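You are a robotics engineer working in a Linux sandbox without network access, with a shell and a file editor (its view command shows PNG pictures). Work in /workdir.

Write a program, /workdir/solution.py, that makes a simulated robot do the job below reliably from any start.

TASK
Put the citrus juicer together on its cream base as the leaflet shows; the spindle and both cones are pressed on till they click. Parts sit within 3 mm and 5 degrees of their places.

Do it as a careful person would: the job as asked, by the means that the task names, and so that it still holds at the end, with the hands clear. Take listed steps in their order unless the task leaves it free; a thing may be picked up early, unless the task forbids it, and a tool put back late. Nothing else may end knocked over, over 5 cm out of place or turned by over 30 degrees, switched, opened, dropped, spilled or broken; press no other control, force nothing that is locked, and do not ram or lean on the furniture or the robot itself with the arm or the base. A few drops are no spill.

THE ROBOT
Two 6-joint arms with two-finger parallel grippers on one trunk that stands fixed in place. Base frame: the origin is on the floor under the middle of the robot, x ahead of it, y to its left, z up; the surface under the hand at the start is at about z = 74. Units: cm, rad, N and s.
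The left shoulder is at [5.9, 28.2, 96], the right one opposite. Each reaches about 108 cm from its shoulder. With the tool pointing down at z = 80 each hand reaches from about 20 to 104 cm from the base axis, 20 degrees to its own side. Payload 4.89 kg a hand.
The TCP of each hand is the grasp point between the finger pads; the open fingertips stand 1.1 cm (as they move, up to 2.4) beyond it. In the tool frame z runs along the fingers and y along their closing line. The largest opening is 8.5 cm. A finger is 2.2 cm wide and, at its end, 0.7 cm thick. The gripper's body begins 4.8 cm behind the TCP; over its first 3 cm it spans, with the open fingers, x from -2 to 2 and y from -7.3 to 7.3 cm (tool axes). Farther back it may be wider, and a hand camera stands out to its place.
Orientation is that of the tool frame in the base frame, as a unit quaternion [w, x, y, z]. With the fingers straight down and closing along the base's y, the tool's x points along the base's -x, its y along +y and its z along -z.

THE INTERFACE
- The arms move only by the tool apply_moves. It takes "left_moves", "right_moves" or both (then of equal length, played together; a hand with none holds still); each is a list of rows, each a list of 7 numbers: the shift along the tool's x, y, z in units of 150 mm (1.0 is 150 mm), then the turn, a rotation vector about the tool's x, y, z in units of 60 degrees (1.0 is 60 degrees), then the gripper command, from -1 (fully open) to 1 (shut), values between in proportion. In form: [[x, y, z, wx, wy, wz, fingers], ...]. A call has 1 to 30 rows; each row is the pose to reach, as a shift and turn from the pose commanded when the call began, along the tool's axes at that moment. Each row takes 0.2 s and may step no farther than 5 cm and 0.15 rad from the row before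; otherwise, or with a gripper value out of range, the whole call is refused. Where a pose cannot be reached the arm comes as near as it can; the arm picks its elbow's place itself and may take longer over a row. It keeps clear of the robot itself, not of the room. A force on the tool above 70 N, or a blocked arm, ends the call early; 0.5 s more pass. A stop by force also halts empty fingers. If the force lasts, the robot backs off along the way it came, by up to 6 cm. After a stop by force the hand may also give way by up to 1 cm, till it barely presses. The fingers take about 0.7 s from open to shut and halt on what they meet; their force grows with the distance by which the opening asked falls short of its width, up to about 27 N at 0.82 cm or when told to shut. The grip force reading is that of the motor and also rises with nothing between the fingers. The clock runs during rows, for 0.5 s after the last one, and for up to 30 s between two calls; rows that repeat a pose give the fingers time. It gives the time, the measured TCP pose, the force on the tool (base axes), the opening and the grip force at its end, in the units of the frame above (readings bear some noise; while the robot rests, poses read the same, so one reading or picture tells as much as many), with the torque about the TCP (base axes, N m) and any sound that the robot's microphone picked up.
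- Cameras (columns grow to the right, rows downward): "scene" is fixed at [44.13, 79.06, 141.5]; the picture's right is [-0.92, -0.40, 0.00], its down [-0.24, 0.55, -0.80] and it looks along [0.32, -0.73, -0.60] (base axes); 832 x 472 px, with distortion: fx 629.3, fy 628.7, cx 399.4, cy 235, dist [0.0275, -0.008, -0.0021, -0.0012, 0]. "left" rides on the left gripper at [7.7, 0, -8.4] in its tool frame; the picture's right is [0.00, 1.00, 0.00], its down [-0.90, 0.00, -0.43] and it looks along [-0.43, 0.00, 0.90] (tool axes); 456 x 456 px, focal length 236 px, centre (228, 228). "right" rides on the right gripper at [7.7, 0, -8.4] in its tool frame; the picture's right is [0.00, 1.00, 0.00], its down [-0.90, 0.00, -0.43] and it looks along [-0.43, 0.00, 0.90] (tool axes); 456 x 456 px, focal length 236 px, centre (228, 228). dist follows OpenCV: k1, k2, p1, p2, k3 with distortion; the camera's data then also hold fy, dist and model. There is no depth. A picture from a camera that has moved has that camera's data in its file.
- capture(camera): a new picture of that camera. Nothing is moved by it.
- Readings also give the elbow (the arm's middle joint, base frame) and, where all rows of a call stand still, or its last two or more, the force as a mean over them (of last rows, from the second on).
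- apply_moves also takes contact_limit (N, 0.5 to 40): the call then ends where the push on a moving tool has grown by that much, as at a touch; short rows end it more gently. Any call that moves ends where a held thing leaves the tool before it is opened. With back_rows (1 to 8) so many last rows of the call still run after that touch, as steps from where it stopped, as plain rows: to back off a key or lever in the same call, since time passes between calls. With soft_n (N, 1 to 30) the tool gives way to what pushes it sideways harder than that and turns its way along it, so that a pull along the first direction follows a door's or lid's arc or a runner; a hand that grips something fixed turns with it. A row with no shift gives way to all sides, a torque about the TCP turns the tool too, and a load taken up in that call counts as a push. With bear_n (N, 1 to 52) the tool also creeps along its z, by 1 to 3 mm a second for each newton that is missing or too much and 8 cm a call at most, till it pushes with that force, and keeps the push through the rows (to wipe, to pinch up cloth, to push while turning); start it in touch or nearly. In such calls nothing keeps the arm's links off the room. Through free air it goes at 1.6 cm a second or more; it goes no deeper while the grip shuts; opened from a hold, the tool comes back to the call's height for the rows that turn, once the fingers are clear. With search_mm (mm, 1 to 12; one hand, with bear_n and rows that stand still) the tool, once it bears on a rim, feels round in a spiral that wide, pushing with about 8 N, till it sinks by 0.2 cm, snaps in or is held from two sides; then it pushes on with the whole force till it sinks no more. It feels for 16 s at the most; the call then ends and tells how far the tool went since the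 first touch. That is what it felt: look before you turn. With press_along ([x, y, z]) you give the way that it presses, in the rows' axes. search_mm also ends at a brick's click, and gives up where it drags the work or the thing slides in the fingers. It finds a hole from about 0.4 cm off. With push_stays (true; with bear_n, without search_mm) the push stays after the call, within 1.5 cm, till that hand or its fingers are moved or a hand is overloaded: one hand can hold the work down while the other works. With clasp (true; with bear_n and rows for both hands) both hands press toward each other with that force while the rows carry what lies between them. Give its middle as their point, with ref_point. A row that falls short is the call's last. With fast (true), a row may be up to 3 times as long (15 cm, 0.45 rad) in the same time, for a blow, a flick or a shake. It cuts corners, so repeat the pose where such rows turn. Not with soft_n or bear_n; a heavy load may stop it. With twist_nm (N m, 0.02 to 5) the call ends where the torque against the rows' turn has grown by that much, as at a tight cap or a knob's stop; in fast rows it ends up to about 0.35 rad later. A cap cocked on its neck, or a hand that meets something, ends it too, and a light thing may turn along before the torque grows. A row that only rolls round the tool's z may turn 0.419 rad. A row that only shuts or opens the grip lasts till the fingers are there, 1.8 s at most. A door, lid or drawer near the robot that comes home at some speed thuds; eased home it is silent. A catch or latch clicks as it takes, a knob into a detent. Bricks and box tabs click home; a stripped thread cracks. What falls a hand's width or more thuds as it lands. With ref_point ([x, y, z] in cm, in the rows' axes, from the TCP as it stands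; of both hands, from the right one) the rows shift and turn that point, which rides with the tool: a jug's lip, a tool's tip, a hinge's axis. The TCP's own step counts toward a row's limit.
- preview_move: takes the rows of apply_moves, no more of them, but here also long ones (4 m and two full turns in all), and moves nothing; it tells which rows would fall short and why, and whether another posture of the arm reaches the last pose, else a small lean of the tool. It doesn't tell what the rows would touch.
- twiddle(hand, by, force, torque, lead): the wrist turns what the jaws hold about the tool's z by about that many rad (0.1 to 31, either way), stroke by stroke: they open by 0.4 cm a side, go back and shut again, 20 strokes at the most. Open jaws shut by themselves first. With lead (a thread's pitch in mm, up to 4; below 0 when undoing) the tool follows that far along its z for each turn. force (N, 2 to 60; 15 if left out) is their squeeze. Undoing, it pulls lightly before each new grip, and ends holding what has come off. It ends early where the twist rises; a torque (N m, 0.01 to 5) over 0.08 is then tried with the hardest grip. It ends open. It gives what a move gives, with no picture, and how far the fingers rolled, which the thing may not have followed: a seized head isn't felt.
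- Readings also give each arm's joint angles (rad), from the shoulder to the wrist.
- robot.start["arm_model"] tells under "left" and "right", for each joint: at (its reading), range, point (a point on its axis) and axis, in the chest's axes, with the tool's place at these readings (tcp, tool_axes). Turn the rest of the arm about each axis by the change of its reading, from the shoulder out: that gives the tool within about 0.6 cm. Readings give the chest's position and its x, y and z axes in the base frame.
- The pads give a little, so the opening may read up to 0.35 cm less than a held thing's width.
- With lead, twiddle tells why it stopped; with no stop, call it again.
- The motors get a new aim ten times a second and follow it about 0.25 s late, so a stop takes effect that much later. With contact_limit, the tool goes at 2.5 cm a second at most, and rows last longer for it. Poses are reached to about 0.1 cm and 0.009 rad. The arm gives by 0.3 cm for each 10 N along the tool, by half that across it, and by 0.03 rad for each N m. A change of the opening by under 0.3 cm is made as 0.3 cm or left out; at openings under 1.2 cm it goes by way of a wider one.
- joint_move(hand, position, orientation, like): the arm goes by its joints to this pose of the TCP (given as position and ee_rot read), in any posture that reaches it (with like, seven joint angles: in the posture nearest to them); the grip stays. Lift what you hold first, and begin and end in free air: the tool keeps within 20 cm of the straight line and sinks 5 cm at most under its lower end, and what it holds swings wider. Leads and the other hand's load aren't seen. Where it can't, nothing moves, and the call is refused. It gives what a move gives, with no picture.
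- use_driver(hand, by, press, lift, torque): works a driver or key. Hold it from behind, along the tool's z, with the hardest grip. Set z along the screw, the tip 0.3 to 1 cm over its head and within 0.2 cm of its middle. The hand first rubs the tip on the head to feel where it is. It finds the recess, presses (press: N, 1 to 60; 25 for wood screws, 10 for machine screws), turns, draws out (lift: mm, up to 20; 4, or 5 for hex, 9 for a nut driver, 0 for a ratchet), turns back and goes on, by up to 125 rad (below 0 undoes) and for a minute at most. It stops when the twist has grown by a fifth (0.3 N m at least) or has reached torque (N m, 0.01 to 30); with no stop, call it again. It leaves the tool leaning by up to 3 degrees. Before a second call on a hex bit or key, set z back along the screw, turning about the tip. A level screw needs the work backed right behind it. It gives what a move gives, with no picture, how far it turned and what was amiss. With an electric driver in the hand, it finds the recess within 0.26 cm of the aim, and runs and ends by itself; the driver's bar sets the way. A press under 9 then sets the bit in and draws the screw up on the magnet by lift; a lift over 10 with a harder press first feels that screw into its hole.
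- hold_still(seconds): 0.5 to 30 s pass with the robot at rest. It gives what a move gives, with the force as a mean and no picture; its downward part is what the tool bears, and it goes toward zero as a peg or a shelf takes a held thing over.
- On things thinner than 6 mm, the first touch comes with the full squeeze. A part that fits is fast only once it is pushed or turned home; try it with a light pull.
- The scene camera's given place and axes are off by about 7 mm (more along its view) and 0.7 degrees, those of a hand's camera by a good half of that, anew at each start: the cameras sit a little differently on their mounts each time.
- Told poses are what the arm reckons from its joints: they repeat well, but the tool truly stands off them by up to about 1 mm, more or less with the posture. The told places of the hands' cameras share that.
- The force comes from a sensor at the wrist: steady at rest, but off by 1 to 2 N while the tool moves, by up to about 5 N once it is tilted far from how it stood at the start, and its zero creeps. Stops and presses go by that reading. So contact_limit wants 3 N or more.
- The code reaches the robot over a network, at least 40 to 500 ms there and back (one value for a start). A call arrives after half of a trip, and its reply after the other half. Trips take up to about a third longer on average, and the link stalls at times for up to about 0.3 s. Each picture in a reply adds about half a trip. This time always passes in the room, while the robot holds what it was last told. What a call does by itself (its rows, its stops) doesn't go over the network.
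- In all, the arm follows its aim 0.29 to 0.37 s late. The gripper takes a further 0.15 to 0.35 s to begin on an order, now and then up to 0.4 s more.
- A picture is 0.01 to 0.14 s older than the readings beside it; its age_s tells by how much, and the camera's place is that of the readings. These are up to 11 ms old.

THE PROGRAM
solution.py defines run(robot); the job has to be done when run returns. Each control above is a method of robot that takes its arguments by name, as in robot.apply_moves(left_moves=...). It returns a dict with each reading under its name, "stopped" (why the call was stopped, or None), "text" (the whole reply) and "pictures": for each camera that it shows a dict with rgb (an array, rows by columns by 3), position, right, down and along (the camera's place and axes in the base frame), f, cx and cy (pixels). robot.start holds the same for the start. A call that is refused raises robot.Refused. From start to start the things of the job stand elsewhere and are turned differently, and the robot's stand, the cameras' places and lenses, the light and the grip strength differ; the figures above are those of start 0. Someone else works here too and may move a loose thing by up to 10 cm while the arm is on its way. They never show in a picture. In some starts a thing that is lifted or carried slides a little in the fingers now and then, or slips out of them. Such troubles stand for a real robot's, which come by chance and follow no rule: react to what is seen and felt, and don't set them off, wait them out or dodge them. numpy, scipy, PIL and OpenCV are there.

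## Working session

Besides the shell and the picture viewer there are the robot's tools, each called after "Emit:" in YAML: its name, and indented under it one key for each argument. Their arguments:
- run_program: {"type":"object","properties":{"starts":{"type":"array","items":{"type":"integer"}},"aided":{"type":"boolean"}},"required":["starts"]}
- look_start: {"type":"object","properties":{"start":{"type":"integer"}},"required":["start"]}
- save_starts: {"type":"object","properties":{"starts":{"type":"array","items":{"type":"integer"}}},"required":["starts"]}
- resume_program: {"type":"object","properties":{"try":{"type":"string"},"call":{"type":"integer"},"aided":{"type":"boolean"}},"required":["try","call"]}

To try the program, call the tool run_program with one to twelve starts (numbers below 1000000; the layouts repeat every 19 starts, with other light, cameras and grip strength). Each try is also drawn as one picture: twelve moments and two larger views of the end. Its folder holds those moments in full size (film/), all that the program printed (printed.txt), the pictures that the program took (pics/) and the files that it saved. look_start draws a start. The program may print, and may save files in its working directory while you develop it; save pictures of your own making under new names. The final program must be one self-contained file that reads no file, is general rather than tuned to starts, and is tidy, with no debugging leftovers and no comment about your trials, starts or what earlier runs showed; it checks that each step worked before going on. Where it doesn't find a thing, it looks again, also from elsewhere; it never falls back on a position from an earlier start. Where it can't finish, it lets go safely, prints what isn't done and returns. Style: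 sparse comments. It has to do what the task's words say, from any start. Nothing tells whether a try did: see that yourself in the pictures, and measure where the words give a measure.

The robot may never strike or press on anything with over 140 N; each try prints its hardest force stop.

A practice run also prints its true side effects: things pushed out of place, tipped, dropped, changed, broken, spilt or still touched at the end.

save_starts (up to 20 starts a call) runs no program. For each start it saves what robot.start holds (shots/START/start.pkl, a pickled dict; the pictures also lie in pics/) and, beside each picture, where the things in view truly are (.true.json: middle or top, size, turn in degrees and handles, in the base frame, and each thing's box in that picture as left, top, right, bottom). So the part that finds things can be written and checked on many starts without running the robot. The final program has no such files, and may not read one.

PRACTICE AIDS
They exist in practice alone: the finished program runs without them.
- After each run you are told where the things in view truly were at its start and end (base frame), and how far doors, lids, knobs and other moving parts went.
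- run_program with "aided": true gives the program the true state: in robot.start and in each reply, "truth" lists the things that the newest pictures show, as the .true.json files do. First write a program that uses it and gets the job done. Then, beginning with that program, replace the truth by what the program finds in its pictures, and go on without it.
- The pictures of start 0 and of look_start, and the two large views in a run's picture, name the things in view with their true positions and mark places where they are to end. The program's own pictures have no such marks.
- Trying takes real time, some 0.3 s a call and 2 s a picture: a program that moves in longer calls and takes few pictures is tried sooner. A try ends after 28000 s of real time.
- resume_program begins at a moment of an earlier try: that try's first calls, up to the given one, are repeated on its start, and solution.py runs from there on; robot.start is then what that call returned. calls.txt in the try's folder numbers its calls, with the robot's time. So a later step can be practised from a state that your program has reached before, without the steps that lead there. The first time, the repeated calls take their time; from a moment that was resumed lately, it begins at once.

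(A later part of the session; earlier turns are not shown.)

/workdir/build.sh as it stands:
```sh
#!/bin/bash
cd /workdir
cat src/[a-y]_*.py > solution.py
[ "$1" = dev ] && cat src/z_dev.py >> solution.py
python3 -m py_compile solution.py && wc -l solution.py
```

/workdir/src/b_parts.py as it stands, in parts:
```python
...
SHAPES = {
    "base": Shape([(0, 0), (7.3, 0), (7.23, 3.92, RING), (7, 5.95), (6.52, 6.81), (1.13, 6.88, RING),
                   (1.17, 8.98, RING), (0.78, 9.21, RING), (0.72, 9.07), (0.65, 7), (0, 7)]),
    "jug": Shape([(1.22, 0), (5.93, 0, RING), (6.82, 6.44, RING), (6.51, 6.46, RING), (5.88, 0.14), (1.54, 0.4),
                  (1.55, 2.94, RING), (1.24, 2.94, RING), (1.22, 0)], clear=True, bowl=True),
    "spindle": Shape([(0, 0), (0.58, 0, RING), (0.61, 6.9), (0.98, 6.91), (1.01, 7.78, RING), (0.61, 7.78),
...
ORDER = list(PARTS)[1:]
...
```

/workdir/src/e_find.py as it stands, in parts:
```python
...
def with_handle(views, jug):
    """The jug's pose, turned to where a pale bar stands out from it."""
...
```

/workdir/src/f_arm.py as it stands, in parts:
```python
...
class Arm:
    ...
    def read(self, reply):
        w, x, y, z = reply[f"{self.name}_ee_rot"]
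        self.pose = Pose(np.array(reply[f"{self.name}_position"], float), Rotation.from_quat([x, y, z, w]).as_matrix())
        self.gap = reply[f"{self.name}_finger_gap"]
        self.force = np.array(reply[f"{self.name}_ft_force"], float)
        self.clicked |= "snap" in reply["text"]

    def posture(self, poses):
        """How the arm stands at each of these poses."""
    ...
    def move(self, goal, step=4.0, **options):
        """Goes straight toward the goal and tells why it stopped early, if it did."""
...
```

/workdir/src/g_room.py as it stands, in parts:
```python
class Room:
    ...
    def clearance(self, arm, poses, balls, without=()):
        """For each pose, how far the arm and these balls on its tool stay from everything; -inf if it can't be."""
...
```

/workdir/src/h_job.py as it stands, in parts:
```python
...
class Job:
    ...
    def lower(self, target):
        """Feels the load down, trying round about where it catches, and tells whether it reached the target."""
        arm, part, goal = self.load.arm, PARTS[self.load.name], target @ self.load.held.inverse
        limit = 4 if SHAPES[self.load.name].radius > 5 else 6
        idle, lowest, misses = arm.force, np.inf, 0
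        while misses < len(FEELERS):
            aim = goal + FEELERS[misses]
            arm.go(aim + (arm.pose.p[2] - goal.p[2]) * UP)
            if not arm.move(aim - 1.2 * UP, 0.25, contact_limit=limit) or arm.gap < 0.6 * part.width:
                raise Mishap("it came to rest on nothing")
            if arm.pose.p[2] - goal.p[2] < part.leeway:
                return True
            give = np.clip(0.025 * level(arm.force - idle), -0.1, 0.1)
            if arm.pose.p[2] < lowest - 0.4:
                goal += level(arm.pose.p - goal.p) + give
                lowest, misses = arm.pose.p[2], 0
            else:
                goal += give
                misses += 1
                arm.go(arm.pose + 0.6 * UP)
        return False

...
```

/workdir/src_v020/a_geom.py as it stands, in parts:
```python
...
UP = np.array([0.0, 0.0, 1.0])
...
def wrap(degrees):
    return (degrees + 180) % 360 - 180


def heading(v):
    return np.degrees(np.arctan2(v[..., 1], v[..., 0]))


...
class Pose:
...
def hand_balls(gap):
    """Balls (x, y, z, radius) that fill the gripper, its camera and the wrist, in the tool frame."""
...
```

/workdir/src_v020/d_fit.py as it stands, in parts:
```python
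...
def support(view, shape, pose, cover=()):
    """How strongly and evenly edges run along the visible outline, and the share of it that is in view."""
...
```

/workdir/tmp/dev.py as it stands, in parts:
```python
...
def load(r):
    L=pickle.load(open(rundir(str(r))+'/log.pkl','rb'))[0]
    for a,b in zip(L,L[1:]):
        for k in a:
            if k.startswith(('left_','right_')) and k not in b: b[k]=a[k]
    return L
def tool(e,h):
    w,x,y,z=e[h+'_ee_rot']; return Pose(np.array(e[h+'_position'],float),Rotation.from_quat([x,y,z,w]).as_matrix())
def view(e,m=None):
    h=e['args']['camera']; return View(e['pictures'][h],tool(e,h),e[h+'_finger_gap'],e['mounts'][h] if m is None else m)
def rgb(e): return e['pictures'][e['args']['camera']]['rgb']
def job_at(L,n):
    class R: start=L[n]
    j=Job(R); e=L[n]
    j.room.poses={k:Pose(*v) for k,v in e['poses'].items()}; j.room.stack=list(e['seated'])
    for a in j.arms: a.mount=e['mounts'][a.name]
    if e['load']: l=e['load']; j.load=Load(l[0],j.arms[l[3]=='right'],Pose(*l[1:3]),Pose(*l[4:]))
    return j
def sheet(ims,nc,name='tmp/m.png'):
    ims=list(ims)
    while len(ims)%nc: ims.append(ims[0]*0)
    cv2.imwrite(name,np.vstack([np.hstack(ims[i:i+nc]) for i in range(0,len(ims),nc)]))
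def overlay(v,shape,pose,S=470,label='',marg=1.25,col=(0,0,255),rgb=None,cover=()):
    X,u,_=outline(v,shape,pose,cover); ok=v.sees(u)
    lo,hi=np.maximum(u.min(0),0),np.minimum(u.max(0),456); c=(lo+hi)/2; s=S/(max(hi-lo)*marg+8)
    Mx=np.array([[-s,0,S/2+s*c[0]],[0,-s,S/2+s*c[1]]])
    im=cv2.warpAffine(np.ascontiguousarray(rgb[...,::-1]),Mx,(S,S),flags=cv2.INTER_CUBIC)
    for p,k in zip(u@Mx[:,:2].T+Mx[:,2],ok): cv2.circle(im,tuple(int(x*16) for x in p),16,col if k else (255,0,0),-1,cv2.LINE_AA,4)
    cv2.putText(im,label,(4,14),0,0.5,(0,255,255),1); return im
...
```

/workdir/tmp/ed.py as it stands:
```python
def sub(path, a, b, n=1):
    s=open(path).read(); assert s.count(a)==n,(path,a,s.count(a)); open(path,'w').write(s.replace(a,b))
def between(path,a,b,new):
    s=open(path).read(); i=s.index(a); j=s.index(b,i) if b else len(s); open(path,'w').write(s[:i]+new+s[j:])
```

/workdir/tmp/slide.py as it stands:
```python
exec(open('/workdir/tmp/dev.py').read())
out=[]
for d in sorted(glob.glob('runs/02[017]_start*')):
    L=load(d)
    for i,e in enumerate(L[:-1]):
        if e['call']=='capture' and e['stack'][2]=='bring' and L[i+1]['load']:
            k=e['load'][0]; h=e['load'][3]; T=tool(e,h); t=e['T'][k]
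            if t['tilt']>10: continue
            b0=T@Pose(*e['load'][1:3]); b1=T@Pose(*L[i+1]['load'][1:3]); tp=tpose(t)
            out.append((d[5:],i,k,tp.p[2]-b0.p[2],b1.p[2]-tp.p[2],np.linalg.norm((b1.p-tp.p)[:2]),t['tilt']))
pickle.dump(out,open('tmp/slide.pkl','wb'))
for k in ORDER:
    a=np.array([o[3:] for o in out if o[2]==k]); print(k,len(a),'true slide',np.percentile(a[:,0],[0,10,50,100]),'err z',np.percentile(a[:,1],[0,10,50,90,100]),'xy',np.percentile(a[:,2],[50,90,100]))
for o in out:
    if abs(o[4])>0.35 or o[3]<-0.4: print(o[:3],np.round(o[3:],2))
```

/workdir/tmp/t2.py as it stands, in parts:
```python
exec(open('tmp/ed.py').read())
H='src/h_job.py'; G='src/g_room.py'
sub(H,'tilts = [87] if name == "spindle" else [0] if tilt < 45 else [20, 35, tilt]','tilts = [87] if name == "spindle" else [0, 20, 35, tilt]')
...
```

```bash
cd /workdir && sed -i "s/e\['stack'\]\[2\]=='bring'/'bring' in e['stack']/" tmp/slide.py && timeout 500 python3 tmp/slide.py
```

```text
jug 30 true slide [-0.58 -0.3  -0.07  0.16] err z [-1.6  -0.08  0.05  0.21  0.47] xy [0.07 0.12 0.16]
spindle 29 true slide [-0.11 -0.05  0.02  0.08] err z [-0.15 -0.12 -0.04  0.06  0.36] xy [0.09 0.18 0.28]
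sieve 27 true slide [-0.64 -0.17 -0.06  0.19] err z [-0.2  -0.09  0.06  0.15  0.22] xy [0.07 0.17 0.22]
basket 25 true slide [-0.28 -0.1  -0.03  0.11] err z [-0.13 -0.08  0.02  0.08  0.15] xy [0.09 0.15 0.19]
paddle 24 true slide [-0.12 -0.06 -0.01  0.1 ] err z [-0.14 -0.07  0.01  0.1   0.16] xy [0.1  0.14 0.19]
small cone 27 true slide [-0.11 -0.04  0.01  0.23] err z [-0.32 -0.17 -0.01  0.08  0.16] xy [0.09 0.19 0.24]
large cone 27 true slide [-0.16 -0.07  0.02  0.15] err z [-0.27 -0.15 -0.03  0.06  0.23] xy [0.08 0.13 0.19]
lid 23 true slide [-0.08 -0.02  0.03  0.08] err z [-0.12 -0.07 -0.03  0.06  0.13] xy [0.11 0.17 0.29]
('020_start32', 106, 'spindle') [-0.06  0.36  0.04  1.  ]
('021_start44', 125, 'jug') [-0.48  0.36  0.05  1.  ]
('027_start55', 78, 'jug') [-0.47  0.47  0.03  2.  ]
('027_start60', 97, 'jug') [-0.11 -1.6   0.05  1.  ]
('027_start62', 83, 'jug') [-0.58  0.18  0.07  0.  ]
('027_start62', 135, 'sieve') [-0.64  0.16  0.08  0.  ]
```

```bash
cd /workdir && cat > tmp/p60b.py <<'E'
exec(open('/workdir/tmp/dev.py').read())
ims=[]
for r,i in (('027_start60',97),('027_start55',78),('021_start44',125)):
    L=load(r); e=L[i]; v=view(e); T=tool(e,e['load'][3]); b0=T@Pose(*e['load'][1:3]); b1=T@Pose(*L[i+1]['load'][1:3])
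    print(r,[round(support(v,SHAPES['jug'],b0+z*UP)[0],2) for z in np.arange(-2.4,0.8,0.2)], support(v,SHAPES['jug'],b1))
    ims.append(overlay(v,SHAPES['jug'],b1,rgb=rgb(e),label=r))
sheet(ims,3)
E
timeout 300 python3 tmp/p60b.py
```

```text
027_start60 [np.float64(0.07), np.float64(0.07), np.float64(0.07), np.float64(0.07), np.float64(0.06), np.float64(0.1), np.float64(0.11), np.float64(0.09), np.float64(0.06), np.float64(0.07), np.float64(0.1), np.float64(0.12), np.float64(0.15), np.float64(0.12), np.float64(0.09), np.float64(0.08)] (np.float64(0.12781541047009778), np.float64(0.6439393939393939))
027_start55 [np.float64(0.05), np.float64(0.06), np.float64(0.06), np.float64(0.06), np.float64(0.08), np.float64(0.06), np.float64(0.1), np.float64(0.09), np.float64(0.09), np.float64(0.09), np.float64(0.07), np.float64(0.1), np.float64(0.1), np.float64(0.07), np.float64(0.07), np.float64(0.08)] (np.float64(0.10143756029288273), np.float64(0.5642317380352645))
021_start44 [np.float64(0.02), np.float64(0.02), np.float64(0.03), np.float64(0.03), np.float64(0.04), np.float64(0.03), np.float64(0.04), np.float64(0.04), np.float64(0.05), np.float64(0.06), np.float64(0.06), np.float64(0.11), np.float64(0.07), np.float64(0.1), np.float64(0.08), np.float64(0.08)] (np.float64(0.17311192648788293), np.float64(0.5586034912718204))
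```

View /workdir/tmp/m.png

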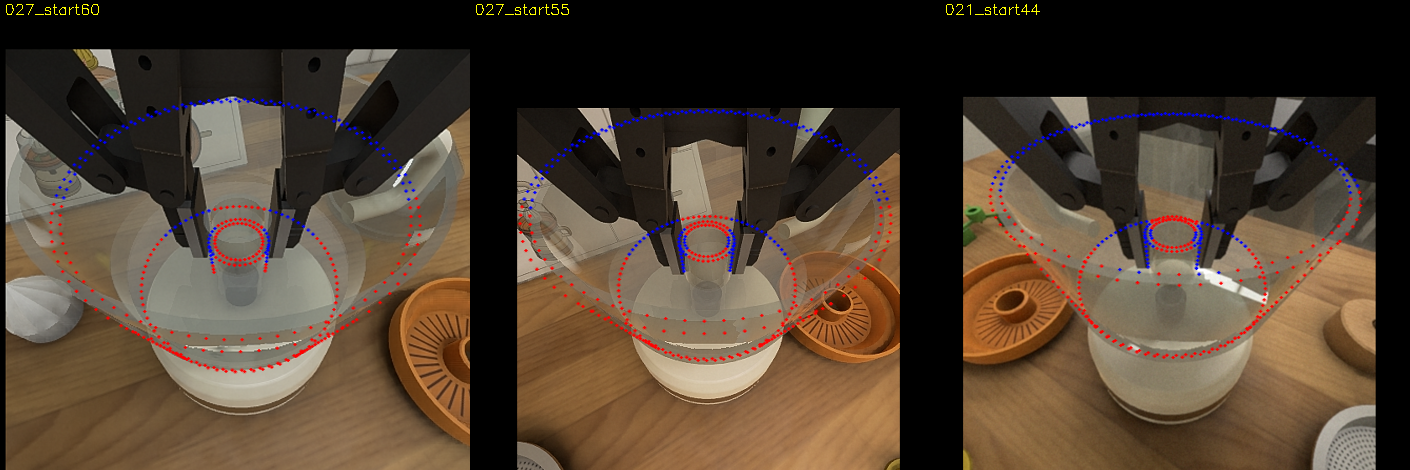

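```bash
cd /workdir && python3 - <<'E'
exec(open('tmp/ed.py').read())
sub('src/h_job.py','arm.move(aim - 1.2 * UP, 0.25','arm.move(aim - 3 * UP, 0.25')
E
cat > tmp/p62.py <<'E'
exec(open('/workdir/tmp/dev.py').read())
L=load(sys.argv[1]); k=sys.argv[2]; n=0
for i,e in enumerate(L):
    if e['part']!=k or not e['load']: continue
    st='/'.join(x for x in e['stack'][::-1] if x not in('persist','install','send','move','go','follow','<lambda>','look','look_from','<listcomp>'))
    h=e['load'][3];T=tool(e,h); t=e['T'][k]; B=T@Pose(*e['load'][1:3])
    if 'lower' in st and not e.get('stopped'): continue
    print(i,h[0],st,T.p.round(2),np.round(e[h+'_ft_force'],1),'B',B.p.round(2),round(B.tilt,1),'T',t['centre'],t['tilt']); n+=1
    if n>int(sys.argv[3]): break
print({a:(b['centre'],b['tilt']) for a,b in e['T'].items() if a in('base','basket','sieve','jug')}, e['poses']['base'][0],e['poses']['basket'][0])
E
timeout 300 python3 tmp/p62.py 027_start62 lid 26 | cut -c1-200
```

```text
270 r put_on/pick [ 88.42 -27.75  86.85] [-0.1 -0.8 -1.1] B [ 88.55 -27.75  75.83] 0.0 T [88.6, -27.8, 80.9] 0
271 r put_on/bring/travel [ 88.42 -27.79 109.68] [-0.1 -0.8 -1. ] B [ 88.53 -27.79  98.66] 0.1 T [88.6, -27.8, 103.7] 0
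272 r put_on/bring/travel [ 72.4    5.05 109.89] [-0.2 -1.3 -1.1] B [72.55  5.16 98.87] 0.3 T [72.6, 5.2, 103.9] 0
273 r put_on/bring [ 72.4    5.05 109.89] [-0.2 -1.3 -1.1] B [72.55  5.16 98.87] 0.3 T [72.6, 5.2, 103.9] 0
276 r put_on/lower [ 72.43   5.   100.97] [-0.1 -0.9  0.4] B [72.6   5.05 89.95] 0.4 T [72.4, 5.3, 95.1] 3
278 r put_on/lower [ 72.42   5.02 100.97] [-0.4 -0.7  0.9] B [72.59  5.09 89.95] 0.3 T [72.4, 5.3, 95.1] 3
281 r put_on/lower [ 72.55   4.98 100.99] [-0.4 -1.   0. ] B [72.65  5.06 89.97] 0.2 T [72.5, 5.3, 95.1] 3
284 r put_on/lower [ 72.46   5.15 100.95] [ 0.1 -0.8  0.9] B [72.56  5.21 89.93] 0.3 T [72.4, 5.4, 95.1] 3
287 r put_on/lower [ 72.35   5.18 100.92] [-0.8 -0.7  0.5] B [72.45  5.26 89.9 ] 0.2 T [72.3, 5.4, 95.1] 3
290 r put_on/lower [ 72.32   5.02 100.99] [ 0.  -0.7 -0.2] B [72.52  5.13 89.97] 0.5 T [72.3, 5.3, 95.1] 3
293 r put_on/lower [ 72.35   4.98 100.93] [ 0.1 -1.2 -0.2] B [72.51  5.   89.91] 0.5 T [72.3, 5.2, 95.1] 3
296 r put_on/lower [ 72.51   4.96 101.01] [ 0.  -0.9 -0.4] B [72.6   5.06 89.99] 0.1 T [72.4, 5.2, 95.1] 3
299 r put_on/lower [ 72.59   5.16 100.94] [ 0.  -1.1  0.7] B [72.76  5.21 89.92] 0.4 T [72.6, 5.4, 95.1] 3
302 r put_on/lower [ 72.64   5.25 100.95] [-0.1 -0.5  0.2] B [72.8   5.35 89.93] 0.3 T [72.6, 5.5, 95.1] 3
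305 r put_on/lower [ 72.47   5.32 100.88] [-0.2 -0.8  0.8] B [72.62  5.39 89.86] 0.3 T [72.5, 5.6, 95.0] 3
308 r put_on/lower [ 72.4    5.36 100.85] [-0.9 -1.1  1.1] B [72.64  5.52 89.83] 0.7 T [72.4, 5.7, 95.0] 3
311 r put_on/lower [ 72.28   5.25 100.86] [ 0.4 -0.4  0.7] B [72.43  5.32 89.84] 0.3 T [72.3, 5.5, 95.0] 3
314 r put_on/lower [ 72.17   5.28 100.84] [-0.2 -0.3  0.5] B [72.23  5.32 89.82] 0.4 T [72.1, 5.5, 95.0] 3
317 r put_on/lower [ 72.2    5.15 100.9 ] [-0.5 -0.6  0.6] B [72.35  5.22 89.88] 0.3 T [72.2, 5.4, 95.0] 3
320 r put_on/lower [ 72.28   4.96 100.98] [ 0.1 -0.3  0.7] B [72.38  5.11 89.96] 0.2 T [72.2, 5.3, 95.1] 4
323 r put_on/lower [ 72.36   5.   100.98] [-0.4 -0.4  0.4] B [72.5   5.09 89.96] 0.2 T [72.3, 5.3, 95.1] 3
326 r put_on/lower [ 72.48   5.01 100.98] [-0.7 -1.   0.7] B [72.63  5.08 89.96] 0.3 T [72.5, 5.3, 95.1] 3
329 r put_on/lower [ 72.59   5.05 100.97] [-0.1 -0.9  0.5] B [72.67  5.1  89.95] 0.3 T [72.5, 5.3, 95.1] 3
332 r put_on/lower [ 72.67   5.17 100.95] [-0.3 -0.8  0.8] B [72.8   5.21 89.93] 0.3 T [72.6, 5.4, 95.1] 3
334 r free_hands/grip [ 72.65   5.16 101.55] [-0.3 -0.4 -1.4] B [72.78  5.22 90.53] 0.2 T [72.6, 5.4, 95.7] 3
335 r free_hands [ 72.67   5.16 107.51] [-0.4 -0.8 -1.1] B [72.77  5.22 96.49] 0.3 T [72.6, 5.4, 101.6] 3
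336 r free_hands [ 62.87  -1.78 107.5 ] [ 0.4 -1.  -1.5] B [63.   -1.72 96.48] 0.2 T [62.8, -1.5, 101.6] 3
{'base': ([72.6, 5.1, 78.6], 0), 'jug': ([72.6, 2.8, 84.2], 0), 'sieve': ([72.6, 5.0, 86.7], 0), 'basket': ([72.6, 4.9, 88.0], 0)} [72.53  5.16 73.93] [72.52  5.12 86.23]
```

```bash
cd /workdir && cat > tmp/miss.py <<'E'
exec(open('/workdir/tmp/dev.py').read())
import collections
M=collections.defaultdict(list)
for d in sorted(sum((glob.glob('runs/'+g) for g in sys.argv[1:]),[])):
    L=load(d); c=collections.Counter(e['part'] for e in L if e.get('stopped') and 'lower' in e['stack'] and 'set_down' not in e['stack'])
    for k in ORDER: M[k].append(c[k])
    if c['lid']>1:
        hist=[]
        for e in L:
            if 'basket' in e['seated'] if 'seated' in e else 0:
                x=(e['part'],tuple(np.round(np.array(e['T']['basket']['centre'][:2])-e['T']['base']['centre'][:2],1).tolist()))
                if x not in hist[-1:]: hist.append(x)
        print(d,c['lid'],hist,(L[-1]['poses']['basket'][0]-L[-1]['poses']['base'][0]).round(2))
for k in ORDER: print(k,M[k])
E
timeout 500 python3 tmp/miss.py '015_*' '020_*' '021_*' '027_*' 2>&1 | cut -c1-300
```

```text
runs/027_start62 21 [('paddle', (0.0, -0.1)), ('small cone', (0.0, -0.1)), ('large cone', (0.0, -0.1)), ('lid', (0.0, -0.1)), ('lid', (0.0, -0.2)), (None, (0.0, -0.2))] [-0.01 -0.04 12.3 ]
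jug [1, 1, 1, 1, 1, 1, 1, 1, 1, 1, 1, 1, 1, 1, 1, 1, 4, 1, 1, 1, 1, 1, 1, 1, 1, 1, 1, 1, 4, 1, 1, 1, 1, 1, 0, 1, 1, 1, 1, 1]
spindle [1, 1, 1, 1, 1, 1, 1, 1, 1, 1, 1, 1, 1, 1, 1, 1, 1, 1, 1, 1, 1, 1, 1, 1, 1, 1, 1, 1, 1, 1, 1, 1, 1, 1, 0, 1, 1, 1, 1, 1]
sieve [1, 1, 1, 1, 1, 1, 1, 1, 1, 1, 1, 1, 0, 1, 1, 0, 1, 1, 1, 1, 1, 1, 1, 1, 1, 1, 1, 1, 1, 1, 1, 1, 1, 1, 0, 1, 1, 1, 1, 1]
basket [1, 1, 1, 1, 1, 1, 1, 1, 1, 1, 0, 1, 0, 0, 1, 0, 1, 1, 1, 1, 1, 1, 1, 1, 1, 1, 1, 1, 1, 1, 1, 1, 1, 1, 0, 1, 1, 1, 1, 1]
paddle [1, 2, 1, 1, 1, 1, 1, 1, 1, 1, 0, 1, 0, 0, 0, 0, 1, 1, 1, 1, 1, 1, 1, 1, 1, 1, 1, 1, 1, 1, 1, 1, 1, 1, 0, 1, 1, 1, 1, 1]
small cone [1, 1, 1, 1, 1, 1, 1, 1, 1, 1, 0, 1, 0, 0, 0, 0, 1, 1, 1, 1, 1, 1, 1, 1, 1, 1, 1, 1, 1, 1, 1, 1, 2, 1, 0, 1, 1, 1, 1, 1]
large cone [1, 1, 1, 1, 1, 1, 1, 1, 1, 1, 0, 1, 0, 0, 0, 0, 1, 1, 1, 1, 1, 1, 1, 1, 1, 1, 1, 1, 1, 1, 1, 1, 1, 1, 0, 1, 1, 1, 1, 1]
lid [1, 1, 1, 1, 1, 1, 1, 1, 1, 1, 0, 0, 0, 0, 0, 0, 1, 1, 1, 1, 1, 1, 1, 1, 1, 1, 1, 1, 1, 1, 1, 0, 1, 1, 0, 1, 21, 1, 1, 1]
```

```bash
cd /workdir && ./build.sh dev
```

```text
1411 solution.py
```

Emit:
run_program:
  starts: [60,66,67,68,69,70,71,72,73,74,75,76]
  aided: true

```text
start 60: the program ran to its end; ended at 754 s after 340 calls; force stops 0; side effects: none; picture: runs/028_start60/film.png
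truly, at the start (base frame, cm): juicer base middle [81.0, 10.0, 78.6], turned -90.0 degrees; juice jug middle [94.5, 39.1, 77.2], turned 4.0 degrees; fine sieve middle [73.1, 27.3, 75.2], turned 90.0 degrees; pulp basket middle [77.8, -10.0, 75.7], turned 158.0 degrees; pulp paddle middle [71.5, -29.6, 75.6], turned 24.0 degrees; dome lid middle [98.2, -16.0, 79.0], turned -64.0 degrees; drive spindle middle [78.2, 40.9, 80.0], turned -99.0 degrees; small cone middle [100.6, 4.0, 75.8], turned 56.0 degrees; large cone middle [95.2, 24.2, 76.8], turned 170.0 degrees; spindle block middle [78.2, 40.9, 75.7], turned -99.0 degrees
truly, at the end (base frame, cm): juicer base middle [81.0, 10.0, 78.6], turned -90.0 degrees; juice jug middle [81.0, 7.8, 84.2], turned -90.0 degrees; fine sieve middle [81.0, 10.0, 86.7], turned 79.0 degrees; pulp basket middle [81.0, 10.0, 88.0], turned -172.0 degrees; pulp paddle middle [81.9, 10.5, 88.7], turned 30.0 degrees; dome lid middle [81.0, 10.0, 93.9], turned -44.0 degrees; large cone middle [81.0, 10.0, 93.4], turned 156.0 degrees
jug: it slipped out of the hand
large cone: it is not where it was

start 66: the program ran to its end; ended at 476 s after 279 calls; force stops 0; side effects: none; picture: runs/028_start66/film.png
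truly, at the start (base frame, cm): juicer base middle [80.4, 9.6, 78.6], turned -85.0 degrees; juice jug middle [93.6, 46.2, 77.2], turned 100.0 degrees; fine sieve middle [69.1, 27.4, 75.2], turned 90.0 degrees; pulp basket middle [80.9, -10.9, 75.7], turned -98.0 degrees; pulp paddle middle [65.0, -24.7, 75.6], turned 70.0 degrees; dome lid middle [90.3, -32.3, 79.0], turned -13.0 degrees; drive spindle middle [69.7, 42.5, 80.0], turned -96.0 degrees; small cone middle [95.3, -2.1, 75.8], turned 59.0 degrees; large cone middle [102.6, 12.7, 76.8], turned -4.0 degrees; spindle block middle [69.7, 42.5, 75.7], turned -96.0 degrees
truly, at the end (base frame, cm): juicer base middle [80.4, 9.6, 78.6], turned -85.0 degrees; juice jug middle [80.3, 7.4, 84.2], turned -90.0 degrees; fine sieve middle [80.3, 9.5, 86.7], turned 80.0 degrees; pulp basket middle [80.4, 9.6, 88.0], turned -68.0 degrees; pulp paddle middle [79.3, 10.1, 88.7], turned 150.0 degrees; dome lid middle [80.3, 9.6, 93.9], turned 17.0 degrees; large cone middle [80.4, 9.6, 93.4], turned 7.0 degrees; spindle block middle [69.7, 42.5, 75.7], turned -96.0 degrees

start 67: the program ran to its end; ended at 435 s after 258 calls; force stops 0; side effects: none; picture: runs/028_start67/film.png
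truly, at the start (base frame, cm): juicer base middle [71.7, -1.4, 78.6], turned -88.0 degrees; juice jug middle [89.3, 40.3, 77.2], turned -134.0 degrees; fine sieve middle [66.0, 18.0, 75.2], turned -86.0 degrees; pulp basket middle [72.8, -19.6, 75.7], turned 171.0 degrees; pulp paddle middle [93.9, -13.4, 75.6], turned 166.0 degrees; dome lid middle [91.4, -29.4, 79.0], turned -83.0 degrees; drive spindle middle [67.7, 31.4, 80.0], turned -113.0 degrees; small cone middle [88.8, 0.2, 75.8], turned 161.0 degrees; large cone middle [78.9, 21.8, 76.8], turned 165.0 degrees; spindle block middle [67.7, 31.4, 75.7], turned -113.0 degrees
truly, at the end (base frame, cm): juicer base middle [71.7, -1.4, 78.6], turned -88.0 degrees; juice jug middle [71.7, -3.6, 84.2], turned -90.0 degrees; pulp basket middle [71.7, -1.3, 88.0], turned 140.0 degrees; pulp paddle middle [70.7, -0.9, 88.7], turned 150.0 degrees; dome lid middle [71.7, -1.4, 93.9], turned -63.0 degrees; large cone middle [71.7, -1.4, 93.4], turned 156.0 degrees; spindle block middle [67.7, 31.4, 75.7], turned -113.0 degrees

start 68: the program ran to its end; ended at 581 s after 279 calls; force stops 0; side effects: none; picture: runs/028_start68/film.png
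truly, at the start (base frame, cm): juicer base middle [75.0, 4.9, 78.6], turned -89.0 degrees; juice jug middle [89.2, 43.6, 77.2], turned 120.0 degrees; fine sieve middle [67.6, 25.1, 75.2], turned 88.0 degrees; pulp basket middle [69.1, -12.3, 75.7], turned 78.0 degrees; pulp paddle middle [75.6, -29.1, 75.6], turned -179.0 degrees; dome lid middle [92.0, -24.0, 79.0], turned -94.0 degrees; drive spindle middle [72.5, 38.4, 80.0], turned -94.0 degrees; small cone middle [96.3, 5.2, 75.8], turned -19.0 degrees; large cone middle [92.9, -3.1, 76.8], turned 85.0 degrees; spindle block middle [72.5, 38.4, 75.7], turned -94.0 degrees
truly, at the end (base frame, cm): juicer base middle [75.1, 4.9, 78.6], turned -89.0 degrees; juice jug middle [75.0, 2.7, 84.2], turned -92.0 degrees; fine sieve middle [75.0, 4.9, 86.7], turned 69.0 degrees; pulp basket middle [75.1, 5.0, 88.0], turned 88.0 degrees; pulp paddle middle [74.1, 5.5, 88.7], turned 148.0 degrees; dome lid middle [75.0, 5.0, 93.9], turned -75.0 degrees; small cone middle [75.1, 4.9, 92.2], turned 9.0 degrees; large cone middle [75.1, 4.9, 93.4], turned 82.0 degrees; spindle block middle [72.5, 38.4, 75.7], turned -94.0 degrees

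start 69: the program ran to its end; ended at 492 s after 260 calls; force stops 0; side effects: none; picture: runs/028_start69/film.png
truly, at the start (base frame, cm): juicer base middle [66.8, -5.8, 78.6], turned -179.0 degrees; juice jug middle [86.4, 25.1, 77.2], turned 98.0 degrees; fine sieve middle [67.4, 12.7, 75.2], turned 180.0 degrees; pulp basket middle [69.0, -22.5, 75.7], turned 1.0 degrees; pulp paddle middle [63.0, -39.6, 75.6], turned 26.0 degrees; dome lid middle [79.1, -46.7, 79.0], turned 90.0 degrees; drive spindle middle [60.5, 25.7, 80.0], turned -113.0 degrees; small cone middle [88.1, -6.9, 75.8], turned -173.0 degrees; large cone middle [79.2, 4.1, 76.8], turned 92.0 degrees; spindle block middle [60.5, 25.7, 75.7], turned -113.0 degrees
truly, at the end (base frame, cm): juicer base middle [66.8, -5.8, 78.6], turned -179.0 degrees; juice jug middle [66.7, -8.0, 84.2], turned -92.0 degrees; fine sieve middle [66.8, -5.8, 86.7], turned 170.0 degrees; pulp basket middle [66.8, -5.8, 88.0], turned 50.0 degrees; pulp paddle middle [67.7, -5.3, 88.7], turned 31.0 degrees; dome lid middle [66.8, -5.9, 93.9], turned 120.0 degrees; large cone middle [66.8, -5.8, 93.4], turned 71.0 degrees; spindle block middle [60.5, 25.7, 75.7], turned -113.0 degrees

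start 70: the program ran to its end; ended at 315 s after 182 calls; force stops 0; side effects: none; picture: runs/028_start70/film.png
truly, at the start (base frame, cm): juicer base middle [76.0, 0.0, 78.6], turned -90.0 degrees; juice jug middle [88.3, 39.1, 77.2], turned 162.0 degrees; fine sieve middle [71.3, 17.3, 75.2], turned -171.0 degrees; pulp basket middle [63.5, -17.4, 75.7], turned 89.0 degrees; pulp paddle middle [79.2, -29.2, 75.6], turned -67.0 degrees; dome lid middle [96.7, -33.7, 79.0], turned 105.0 degrees; drive spindle middle [65.8, 30.9, 80.0], turned -93.0 degrees; small cone middle [93.3, -7.0, 75.8], turned -17.0 degrees; large cone middle [92.0, 12.2, 76.8], turned -137.0 degrees; spindle block middle [65.8, 30.9, 75.7], turned -93.0 degrees
truly, at the end (base frame, cm): juicer base middle [76.0, 0.0, 78.6], turned -90.0 degrees; juice jug middle [75.9, -2.1, 84.2], turned -92.0 degrees; fine sieve middle [75.9, 0.0, 86.7], turned 178.0 degrees; pulp basket middle [76.0, 0.0, 88.0], turned 99.0 degrees; pulp paddle middle [75.9, -1.2, 88.7], turned -90.0 degrees; dome lid middle [96.7, -33.7, 79.0], turned 105.0 degrees; drive spindle middle [76.0, 0.0, 86.5], turned -113.0 degrees; small cone middle [90.8, 1.8, 75.8], turned 44.0 degrees; large cone middle [92.0, 12.2, 76.8], turned -137.0 degrees; juicer leaflet middle [113.3, 1.2, 87.3], turned -91.0 degrees; spindle block middle [65.8, 30.9, 75.7], turned -93.0 degrees
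small cone: it slipped out of the hand
small cone: there is no clear way
small cone: there is no clear way
small cone: there is no clear way
small cone: there is no clear way
small cone: there is no clear way
small cone: there is no clear way
small cone: there is no clear way
small cone: there is no clear way
small cone: there is no clear way
small cone: there is no clear way
small cone: there is no clear way
small cone: there is no clear way
small cone: there is no clear way
Stopped: the small cone would not go on. Not put on: small cone, large cone, lid.

start 71: the program ran to its end; ended at 432 s after 259 calls; force stops 0; side effects: none; picture: runs/028_start71/film.png
truly, at the start (base frame, cm): juicer base middle [69.6, 4.7, 78.6], turned -179.0 degrees; juice jug middle [87.4, 43.5, 77.2], turned 102.0 degrees; fine sieve middle [84.1, 22.8, 75.2], turned -110.0 degrees; pulp basket middle [65.9, -16.4, 75.7], turned 3.0 degrees; pulp paddle middle [63.6, -31.9, 75.6], turned 37.0 degrees; dome lid middle [91.0, -18.2, 79.0], turned -85.0 degrees; drive spindle middle [62.4, 26.9, 80.0], turned -103.0 degrees; small cone middle [94.3, 3.9, 75.8], turned 99.0 degrees; large cone middle [84.8, -2.5, 76.8], turned -91.0 degrees; spindle block middle [62.4, 26.9, 75.7], turned -103.0 degrees
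truly, at the end (base frame, cm): juicer base middle [69.6, 4.7, 78.6], turned -179.0 degrees; juice jug middle [69.5, 2.6, 84.2], turned -91.0 degrees; fine sieve middle [69.6, 4.8, 86.7], turned -130.0 degrees; pulp basket middle [69.6, 4.7, 88.0], turned 23.0 degrees; pulp paddle middle [70.6, 5.2, 88.7], turned 30.0 degrees; dome lid middle [69.6, 4.7, 93.9], turned -65.0 degrees; small cone middle [69.6, 4.7, 92.2], turned 99.0 degrees; large cone middle [69.6, 4.7, 93.4], turned -81.0 degrees; spindle block middle [62.4, 26.9, 75.7], turned -103.0 degrees

start 72: the program ran to its end; ended at 549 s after 285 calls; force stops 0; side effects: none; picture: runs/028_start72/film.png
truly, at the start (base frame, cm): juicer base middle [69.9, -4.7, 78.6], turned -84.0 degrees; juice jug middle [87.0, 21.8, 77.2], turned 81.0 degrees; fine sieve middle [70.5, 12.5, 75.2], turned -90.0 degrees; pulp basket middle [73.6, -23.7, 75.7], turned -64.0 degrees; pulp paddle middle [50.2, -33.1, 75.6], turned 51.0 degrees; dome lid middle [86.6, -45.2, 79.0], turned 92.0 degrees; drive spindle middle [65.1, 24.7, 80.0], turned -89.0 degrees; small cone middle [87.4, -8.1, 75.8], turned 109.0 degrees; large cone middle [53.0, 9.0, 76.8], turned 173.0 degrees; spindle block middle [65.1, 24.7, 75.7], turned -89.0 degrees
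truly, at the end (base frame, cm): juicer base middle [69.9, -4.7, 78.6], turned -84.0 degrees; juice jug middle [69.7, -6.8, 84.2], turned -95.0 degrees; fine sieve middle [69.8, -4.7, 86.7], turned -100.0 degrees; pulp basket middle [69.9, -4.6, 88.0], turned -101.0 degrees; pulp paddle middle [70.8, -4.1, 88.7], turned 30.0 degrees; dome lid middle [70.0, -4.7, 93.9], turned 124.0 degrees; drive spindle middle [69.9, -4.7, 86.5], turned -109.0 degrees; small cone middle [69.9, -4.7, 92.2], turned 108.0 degrees; large cone middle [69.9, -4.7, 93.4], turned 152.0 degrees
basket: it slipped out of the hand

start 73: the program ran to its end; ended at 500 s after 288 calls; force stops 0; side effects: none; picture: runs/028_start73/film.png
truly, at the start (base frame, cm): juicer base middle [77.9, 4.1, 78.6], turned -87.0 degrees; juice jug middle [94.9, 37.8, 77.2], turned 87.0 degrees; fine sieve middle [70.4, 24.0, 75.2], turned 177.0 degrees; pulp basket middle [74.9, -15.8, 75.7], turned -100.0 degrees; pulp paddle middle [76.7, -34.3, 75.6], turned 153.0 degrees; dome lid middle [99.4, -23.5, 79.0], turned -73.0 degrees; drive spindle middle [75.9, 38.1, 80.0], turned -92.0 degrees; small cone middle [92.1, 1.5, 75.8], turned -18.0 degrees; large cone middle [92.0, 23.0, 76.8], turned -87.0 degrees
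truly, at the end (base frame, cm): juicer base middle [77.9, 4.1, 78.6], turned -87.0 degrees; juice jug middle [77.9, 2.0, 84.2], turned -91.0 degrees; fine sieve middle [77.9, 4.1, 86.7], turned 157.0 degrees; pulp basket middle [77.8, 4.1, 88.0], turned -90.0 degrees; pulp paddle middle [76.9, 4.6, 88.7], turned 150.0 degrees; dome lid middle [77.8, 4.0, 93.9], turned -63.0 degrees; large cone middle [77.9, 4.1, 93.4], turned -109.0 degrees
small cone: it is not where it was

start 74: the program ran to its end; ended at 458 s after 261 calls; force stops 0; side effects: none; picture: runs/028_start74/film.png
truly, at the start (base frame, cm): juicer base middle [80.3, 5.1, 78.6], turned -93.0 degrees; juice jug middle [90.0, 38.5, 77.2], turned 81.0 degrees; fine sieve middle [80.5, 22.5, 75.2], turned -90.0 degrees; pulp basket middle [82.8, -14.6, 75.7], turned -86.0 degrees; pulp paddle middle [75.7, -35.5, 75.6], turned 0.0 degrees; dome lid middle [103.2, -32.9, 79.0], turned -116.0 degrees; drive spindle middle [75.1, 40.4, 80.0], turned -80.0 degrees; small cone middle [66.5, -7.9, 75.8], turned -84.0 degrees; large cone middle [61.5, 4.1, 76.8], turned -131.0 degrees; spindle block middle [75.1, 40.4, 75.7], turned -80.0 degrees
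truly, at the end (base frame, cm): juicer base middle [80.3, 5.1, 78.6], turned -93.0 degrees; juice jug middle [80.3, 2.9, 84.2], turned -90.0 degrees; fine sieve middle [80.4, 5.1, 86.7], turned -110.0 degrees; pulp basket middle [80.3, 5.1, 88.0], turned -96.0 degrees; pulp paddle middle [81.2, 5.6, 88.7], turned 28.0 degrees; dome lid middle [80.2, 5.1, 93.9], turned -96.0 degrees; large cone middle [80.3, 5.1, 93.4], turned -132.0 degrees; spindle block middle [75.1, 40.4, 75.7], turned -80.0 degrees

start 75: the program ran to its end; ended at 1017 s after 498 calls; force stops 0; side effects: none; picture: runs/028_start75/film.png
truly, at the start (base frame, cm): juicer base middle [68.3, 5.1, 78.6], turned -91.0 degrees; juice jug middle [73.7, 48.5, 77.2], turned -4.0 degrees; fine sieve middle [70.5, 23.0, 75.2], turned -76.0 degrees; pulp basket middle [59.9, -12.7, 75.7], turned 8.0 degrees; pulp paddle middle [52.7, -30.6, 75.6], turned 179.0 degrees; dome lid middle [80.4, -32.0, 79.0], turned -22.0 degrees; drive spindle middle [57.1, 31.2, 80.0], turned -92.0 degrees; small cone middle [81.7, 5.8, 75.8], turned -105.0 degrees; large cone middle [88.5, 18.0, 76.8], turned 112.0 degrees; spindle block middle [57.1, 31.2, 75.7], turned -92.0 degrees
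truly, at the end (base frame, cm): juicer base middle [60.4, 9.5, 78.6], turned -91.0 degrees; juice jug middle [60.4, 7.4, 84.2], turned -90.0 degrees; fine sieve middle [60.4, 9.5, 86.7], turned -78.0 degrees; pulp basket middle [60.4, 9.4, 88.0], turned 22.0 degrees; pulp paddle middle [60.4, 8.3, 88.7], turned -92.0 degrees; dome lid middle [60.3, 9.4, 93.9], turned 29.0 degrees; large cone middle [60.4, 9.5, 93.4], turned 101.0 degrees; spindle block middle [57.1, 31.2, 75.7], turned -92.0 degrees
sieve: it slipped out of the hand
basket: it slipped out of the hand
basket: it slipped out of the hand
lid: it does not go in

start 76: the program ran to its end; ended at 546 s after 319 calls; force stops 0; side effects: none; picture: runs/028_start76/film.png
truly, at the start (base frame, cm): juicer base middle [76.0, 5.0, 78.6], turned -90.0 degrees; juice jug middle [87.1, 27.2, 77.2], turned -86.0 degrees; fine sieve middle [67.4, 24.4, 75.2], turned -112.0 degrees; pulp basket middle [78.0, -12.5, 75.7], turned -69.0 degrees; pulp paddle middle [66.9, -31.0, 75.6], turned 151.0 degrees; dome lid middle [88.5, -30.8, 79.0], turned -174.0 degrees; drive spindle middle [72.1, 40.1, 80.0], turned -83.0 degrees; small cone middle [50.1, -17.5, 75.8], turned 115.0 degrees; large cone middle [89.9, 3.3, 76.8], turned 24.0 degrees; spindle block middle [72.1, 40.1, 75.7], turned -83.0 degrees
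truly, at the end (base frame, cm): juicer base middle [76.0, 5.0, 78.6], turned -90.0 degrees; juice jug middle [76.1, 2.8, 84.2], turned -87.0 degrees; fine sieve middle [76.0, 4.9, 86.7], turned -132.0 degrees; pulp basket middle [76.0, 4.9, 88.0], turned -106.0 degrees; pulp paddle middle [75.0, 5.6, 88.7], turned 148.0 degrees; dome lid middle [76.0, 5.0, 93.9], turned -139.0 degrees; large cone middle [76.0, 5.0, 93.4], turned 42.0 degrees; spindle block middle [72.1, 40.1, 75.7], turned -83.0 degrees
```

```bash
cd /workdir && cat > tmp/p70.py <<'E'
exec(open('/workdir/tmp/dev.py').read())
L=load('028_start70')
for i in range(len(L)-12,len(L)):
    e=L[i]
    st='/'.join(x for x in e['stack'][::-1] if x not in('persist','install','send','move','go','follow','<lambda>','look','look_from','<listcomp>'))
    print(i,st,[(tool(e,h).p.round(1),round(180-tool(e,h).tilt),round(heading(-tool(e,h).R[:,0])),e[h+'_finger_gap']) for h in('left','right')],(e.get('stopped') or '')[:40])
j=job_at(L,len(L)-1); _,j.room.clutter,j.room.counter=pickle.load(open('runs/028_start70/log.pkl','rb'))
for a in j.arms:
    lifts=[a.pose+h*UP for h in range(0,16,2)]
    print(a.name,j.room.clearance(a,lifts,hand_balls(a.gap)),a.posture(lifts).stretch,a.posture(lifts).twist)
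E
timeout 300 python3 tmp/p70.py | cut -c1-250; timeout 300 python3 tmp/p62.py 028_start75 lid 12 | cut -c1-200
```

```text
171 put_on/pick/sight [(array([ 45.,  52., 106.]), 0, 10, 4.29), (array([93.1, -7.2, 84.6]), 15, 20, 6.07)] 
172 put_on/pick [(array([ 45.,  52., 106.]), 0, 10, 4.29), (array([93. , -7.1, 81.6]), 15, 20, 6.07)] 
173 put_on/pick/sight [(array([ 45.,  52., 106.]), 0, 10, 4.29), (array([93. , -7.1, 81.6]), 15, 20, 6.07)] 
174 put_on/pick [(array([ 45.,  52., 106.]), 0, 10, 4.29), (array([93. , -7. , 81.5]), 15, 20, 6.07)] 
175 put_on/pick [(array([ 45.,  52., 106.]), 0, 10, 4.29), (array([93.1, -7. , 76.9]), 15, 20, 6.07)] 
176 put_on/pick/sight [(array([ 45.,  52., 106.]), 0, 10, 4.29), (array([93.1, -7. , 76.9]), 15, 20, 6.07)] 
177 put_on/pick/grip [(array([ 45.,  52., 106.]), 0, 10, 4.29), (array([93.1, -7. , 76.9]), 15, 20, 4.37)] 
178 put_on/pick [(array([ 45.,  52., 106.]), 0, 10, 4.29), (array([93.1, -7. , 78.9]), 15, 20, 4.37)] 
179 put_on/bring/travel [(array([ 45.,  52., 106.]), 0, 10, 4.29), (array([93. , -7. , 97.3]), 15, 20, 3.11)] stopped in row 8 (right hand): the held 
180 free_hands/grip [(array([ 45.,  52., 106.]), 0, 10, 4.29), (array([93. , -7. , 97.3]), 15, 20, 0.0)] 
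181 free_hands/grip [(array([ 45.,  52., 106.]), 0, 10, 4.29), (array([93. , -7. , 97.3]), 15, 20, 1.48)] 
182 free_hands [(array([ 45.,  52., 106.]), 0, 10, 4.29), (array([ 93. ,  -7. , 101.3]), 15, 20, 1.48)] 
left [21.88 21.88 21.88 21.88 21.88 22.05 24.05 24.97] [44.25 45.81 47.41 49.04 50.69 52.36 54.06 55.78] [-23.88 -23.88 -23.88 -23.88 -23.88 -23.88 -23.88 -23.88]
right [-inf -inf -inf -inf -inf -inf -inf -inf] [81.18 81.85 82.56 83.31 84.11 84.94 85.81 86.72] [6.57 6.57 6.57 6.57 6.57 6.57 6.57 6.57]
379 r put_on/pick [ 80.36 -32.05  86.83] [ 0.2 -0.6 -1.8] B [ 80.36 -32.04  75.84] 0.0 T [80.3, -32.1, 80.9] 0
380 r put_on/bring/travel [ 80.34 -31.96 109.68] [-0.3 -0.9 -1.8] B [ 80.34 -31.95  98.69] 0.0 T [80.3, -32.0, 103.7] 0
381 r put_on/bring/travel [ 60.48   9.51 109.63] [ 0.  -1.1 -1.5] B [60.46  9.43 98.64] 0.5 T [60.4, 9.4, 103.7] 0
382 r put_on/bring [ 60.48   9.51 109.63] [ 0.  -1.1 -1.5] B [60.46  9.43 98.64] 0.5 T [60.5, 9.4, 103.7] 0
385 r put_on/lower [ 60.42   9.46 100.92] [-0.2 -1.3  1.7] B [60.33  9.47 89.89] 0.2 T [60.6, 9.3, 95.1] 3
387 r put_on/lower [ 60.37   9.4  100.92] [-0.4 -0.7  0.6] B [60.37  9.43 89.89] 0.3 T [60.6, 9.2, 95.1] 3
390 r put_on/lower [ 60.5    9.46 100.91] [ 0.3 -1.2  0.2] B [60.47  9.51 89.88] 0.3 T [60.7, 9.3, 95.1] 3
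393 r put_on/lower [ 60.51   9.59 100.95] [-0.1 -0.8 -0.2] B [60.46  9.56 89.92] 0.1 T [60.7, 9.4, 95.1] 3
396 r put_on/lower [ 60.33   9.57 100.88] [ 0.1 -1.2  0.4] B [60.27  9.63 89.85] 0.4 T [60.5, 9.4, 95.1] 3
399 r put_on/lower [ 60.31   9.54 100.94] [-0.4 -1.  -0.5] B [60.24  9.51 89.91] 0.2 T [60.5, 9.3, 95.1] 3
402 r put_on/lower [ 60.32   9.37 100.91] [-0.1 -1.2 -0.1] B [60.26  9.43 89.88] 0.4 T [60.5, 9.2, 95.1] 3
405 r put_on/lower [ 60.46   9.34 100.93] [ 0.4 -0.8  1.2] B [60.39  9.31 89.9 ] 0.2 T [60.6, 9.1, 95.1] 3
408 r put_on/lower [ 60.61   9.56 100.91] [-0.1 -1.1  1. ] B [60.58  9.63 89.88] 0.4 T [60.8, 9.3, 95.1] 3
{'base': ([60.4, 9.5, 78.6], 0), 'jug': ([60.4, 7.4, 84.2], 0), 'sieve': ([60.4, 9.5, 86.7], 0), 'basket': ([60.4, 9.5, 88.0], 0)} [60.33  9.43 73.92] [60.32  9.41 86.22]
```

```bash
cd /workdir && cat > tmp/jugyaw.py <<'E'
exec(open('/workdir/tmp/dev.py').read())
for d in sorted(sum((glob.glob('runs/'+g) for g in sys.argv[1:]),[])):
    L=load(d); I=[i for i,e in enumerate(L) if e['part']=='jug' and e['call']=='capture' and 'sight' in e['stack']][-3:]
    e=L[I[-1]]; P=Pose(*e['poses']['jug']); t=e['T']['jug']['yaw']
    c=[round(wrap(heading(with_handle([view(L[i])],Pose(*L[I[-1]+1]['poses']['jug'])).R[:,0])-t)) for i in I]
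    print(d[5:],'survey',round(wrap(heading(P.R[:,0])-t)),'close',c,'rel',round(wrap(t-heading(-tool(e,e['args']['camera']).R[:,0]))),'end',wrap(L[-1]['T']['jug']['yaw']+90))
E
timeout 500 python3 tmp/jugyaw.py '027_*' '028_*'
```

```text
027_start54 survey 1 close [-101, -101, 19] rel 79 end 1.0
027_start55 survey 1 close [-1, -7, -177] rel -61 end 0.0
027_start56 survey 0 close [48, 2, 124] rel -30 end 0.0
027_start57 survey 0 close [0, 0, 174] rel -80 end 0.0
027_start58 survey 2 close [-92, 6, 28] rel 68 end -3.0
027_start59 survey 2 close [2, 6, 130] rel 68 end -1.0
027_start60 survey 0 close [-2, 0, -28] rel -70 end 32.0
027_start61 survey 0 close [0, 0, 0] rel 180 end 0.0
027_start62 survey -1 close [-1, -1, -7] rel -89 end 1.0
027_start63 survey 0 close [60, 118, 134] rel -40 end 0.0
027_start64 survey 2 close [4, 8, 108] rel 58 end -2.0
027_start65 survey 0 close [2, 2, 124] rel 70 end 0.0
028_start60 survey 0 close [0, 0, -98] rel 0 end 0.0
028_start66 survey 0 close [42, 174, -174] rel -40 end 0.0
028_start67 survey 0 close [0, 0, 0] rel -130 end 0.0
028_start68 survey 2 close [2, 2, 16] rel 128 end -2.0
028_start69 survey 2 close [2, 0, 166] rel 98 end -2.0
028_start70 survey 2 close [0, 0, -64] rel -82 end -2.0
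028_start71 survey 2 close [2, 0, 106] rel 88 end -1.0
028_start72 survey 1 close [1, 3, -163] rel 69 end -5.0
028_start73 survey 1 close [-99, -101, 19] rel 79 end -1.0
028_start74 survey 1 close [1, 79, -85] rel -11 end 0.0
028_start75 survey 0 close [48, 48, -66] rel -30 end 0.0
028_start76 survey -2 close [0, 0, 172] rel -78 end 3.0
```

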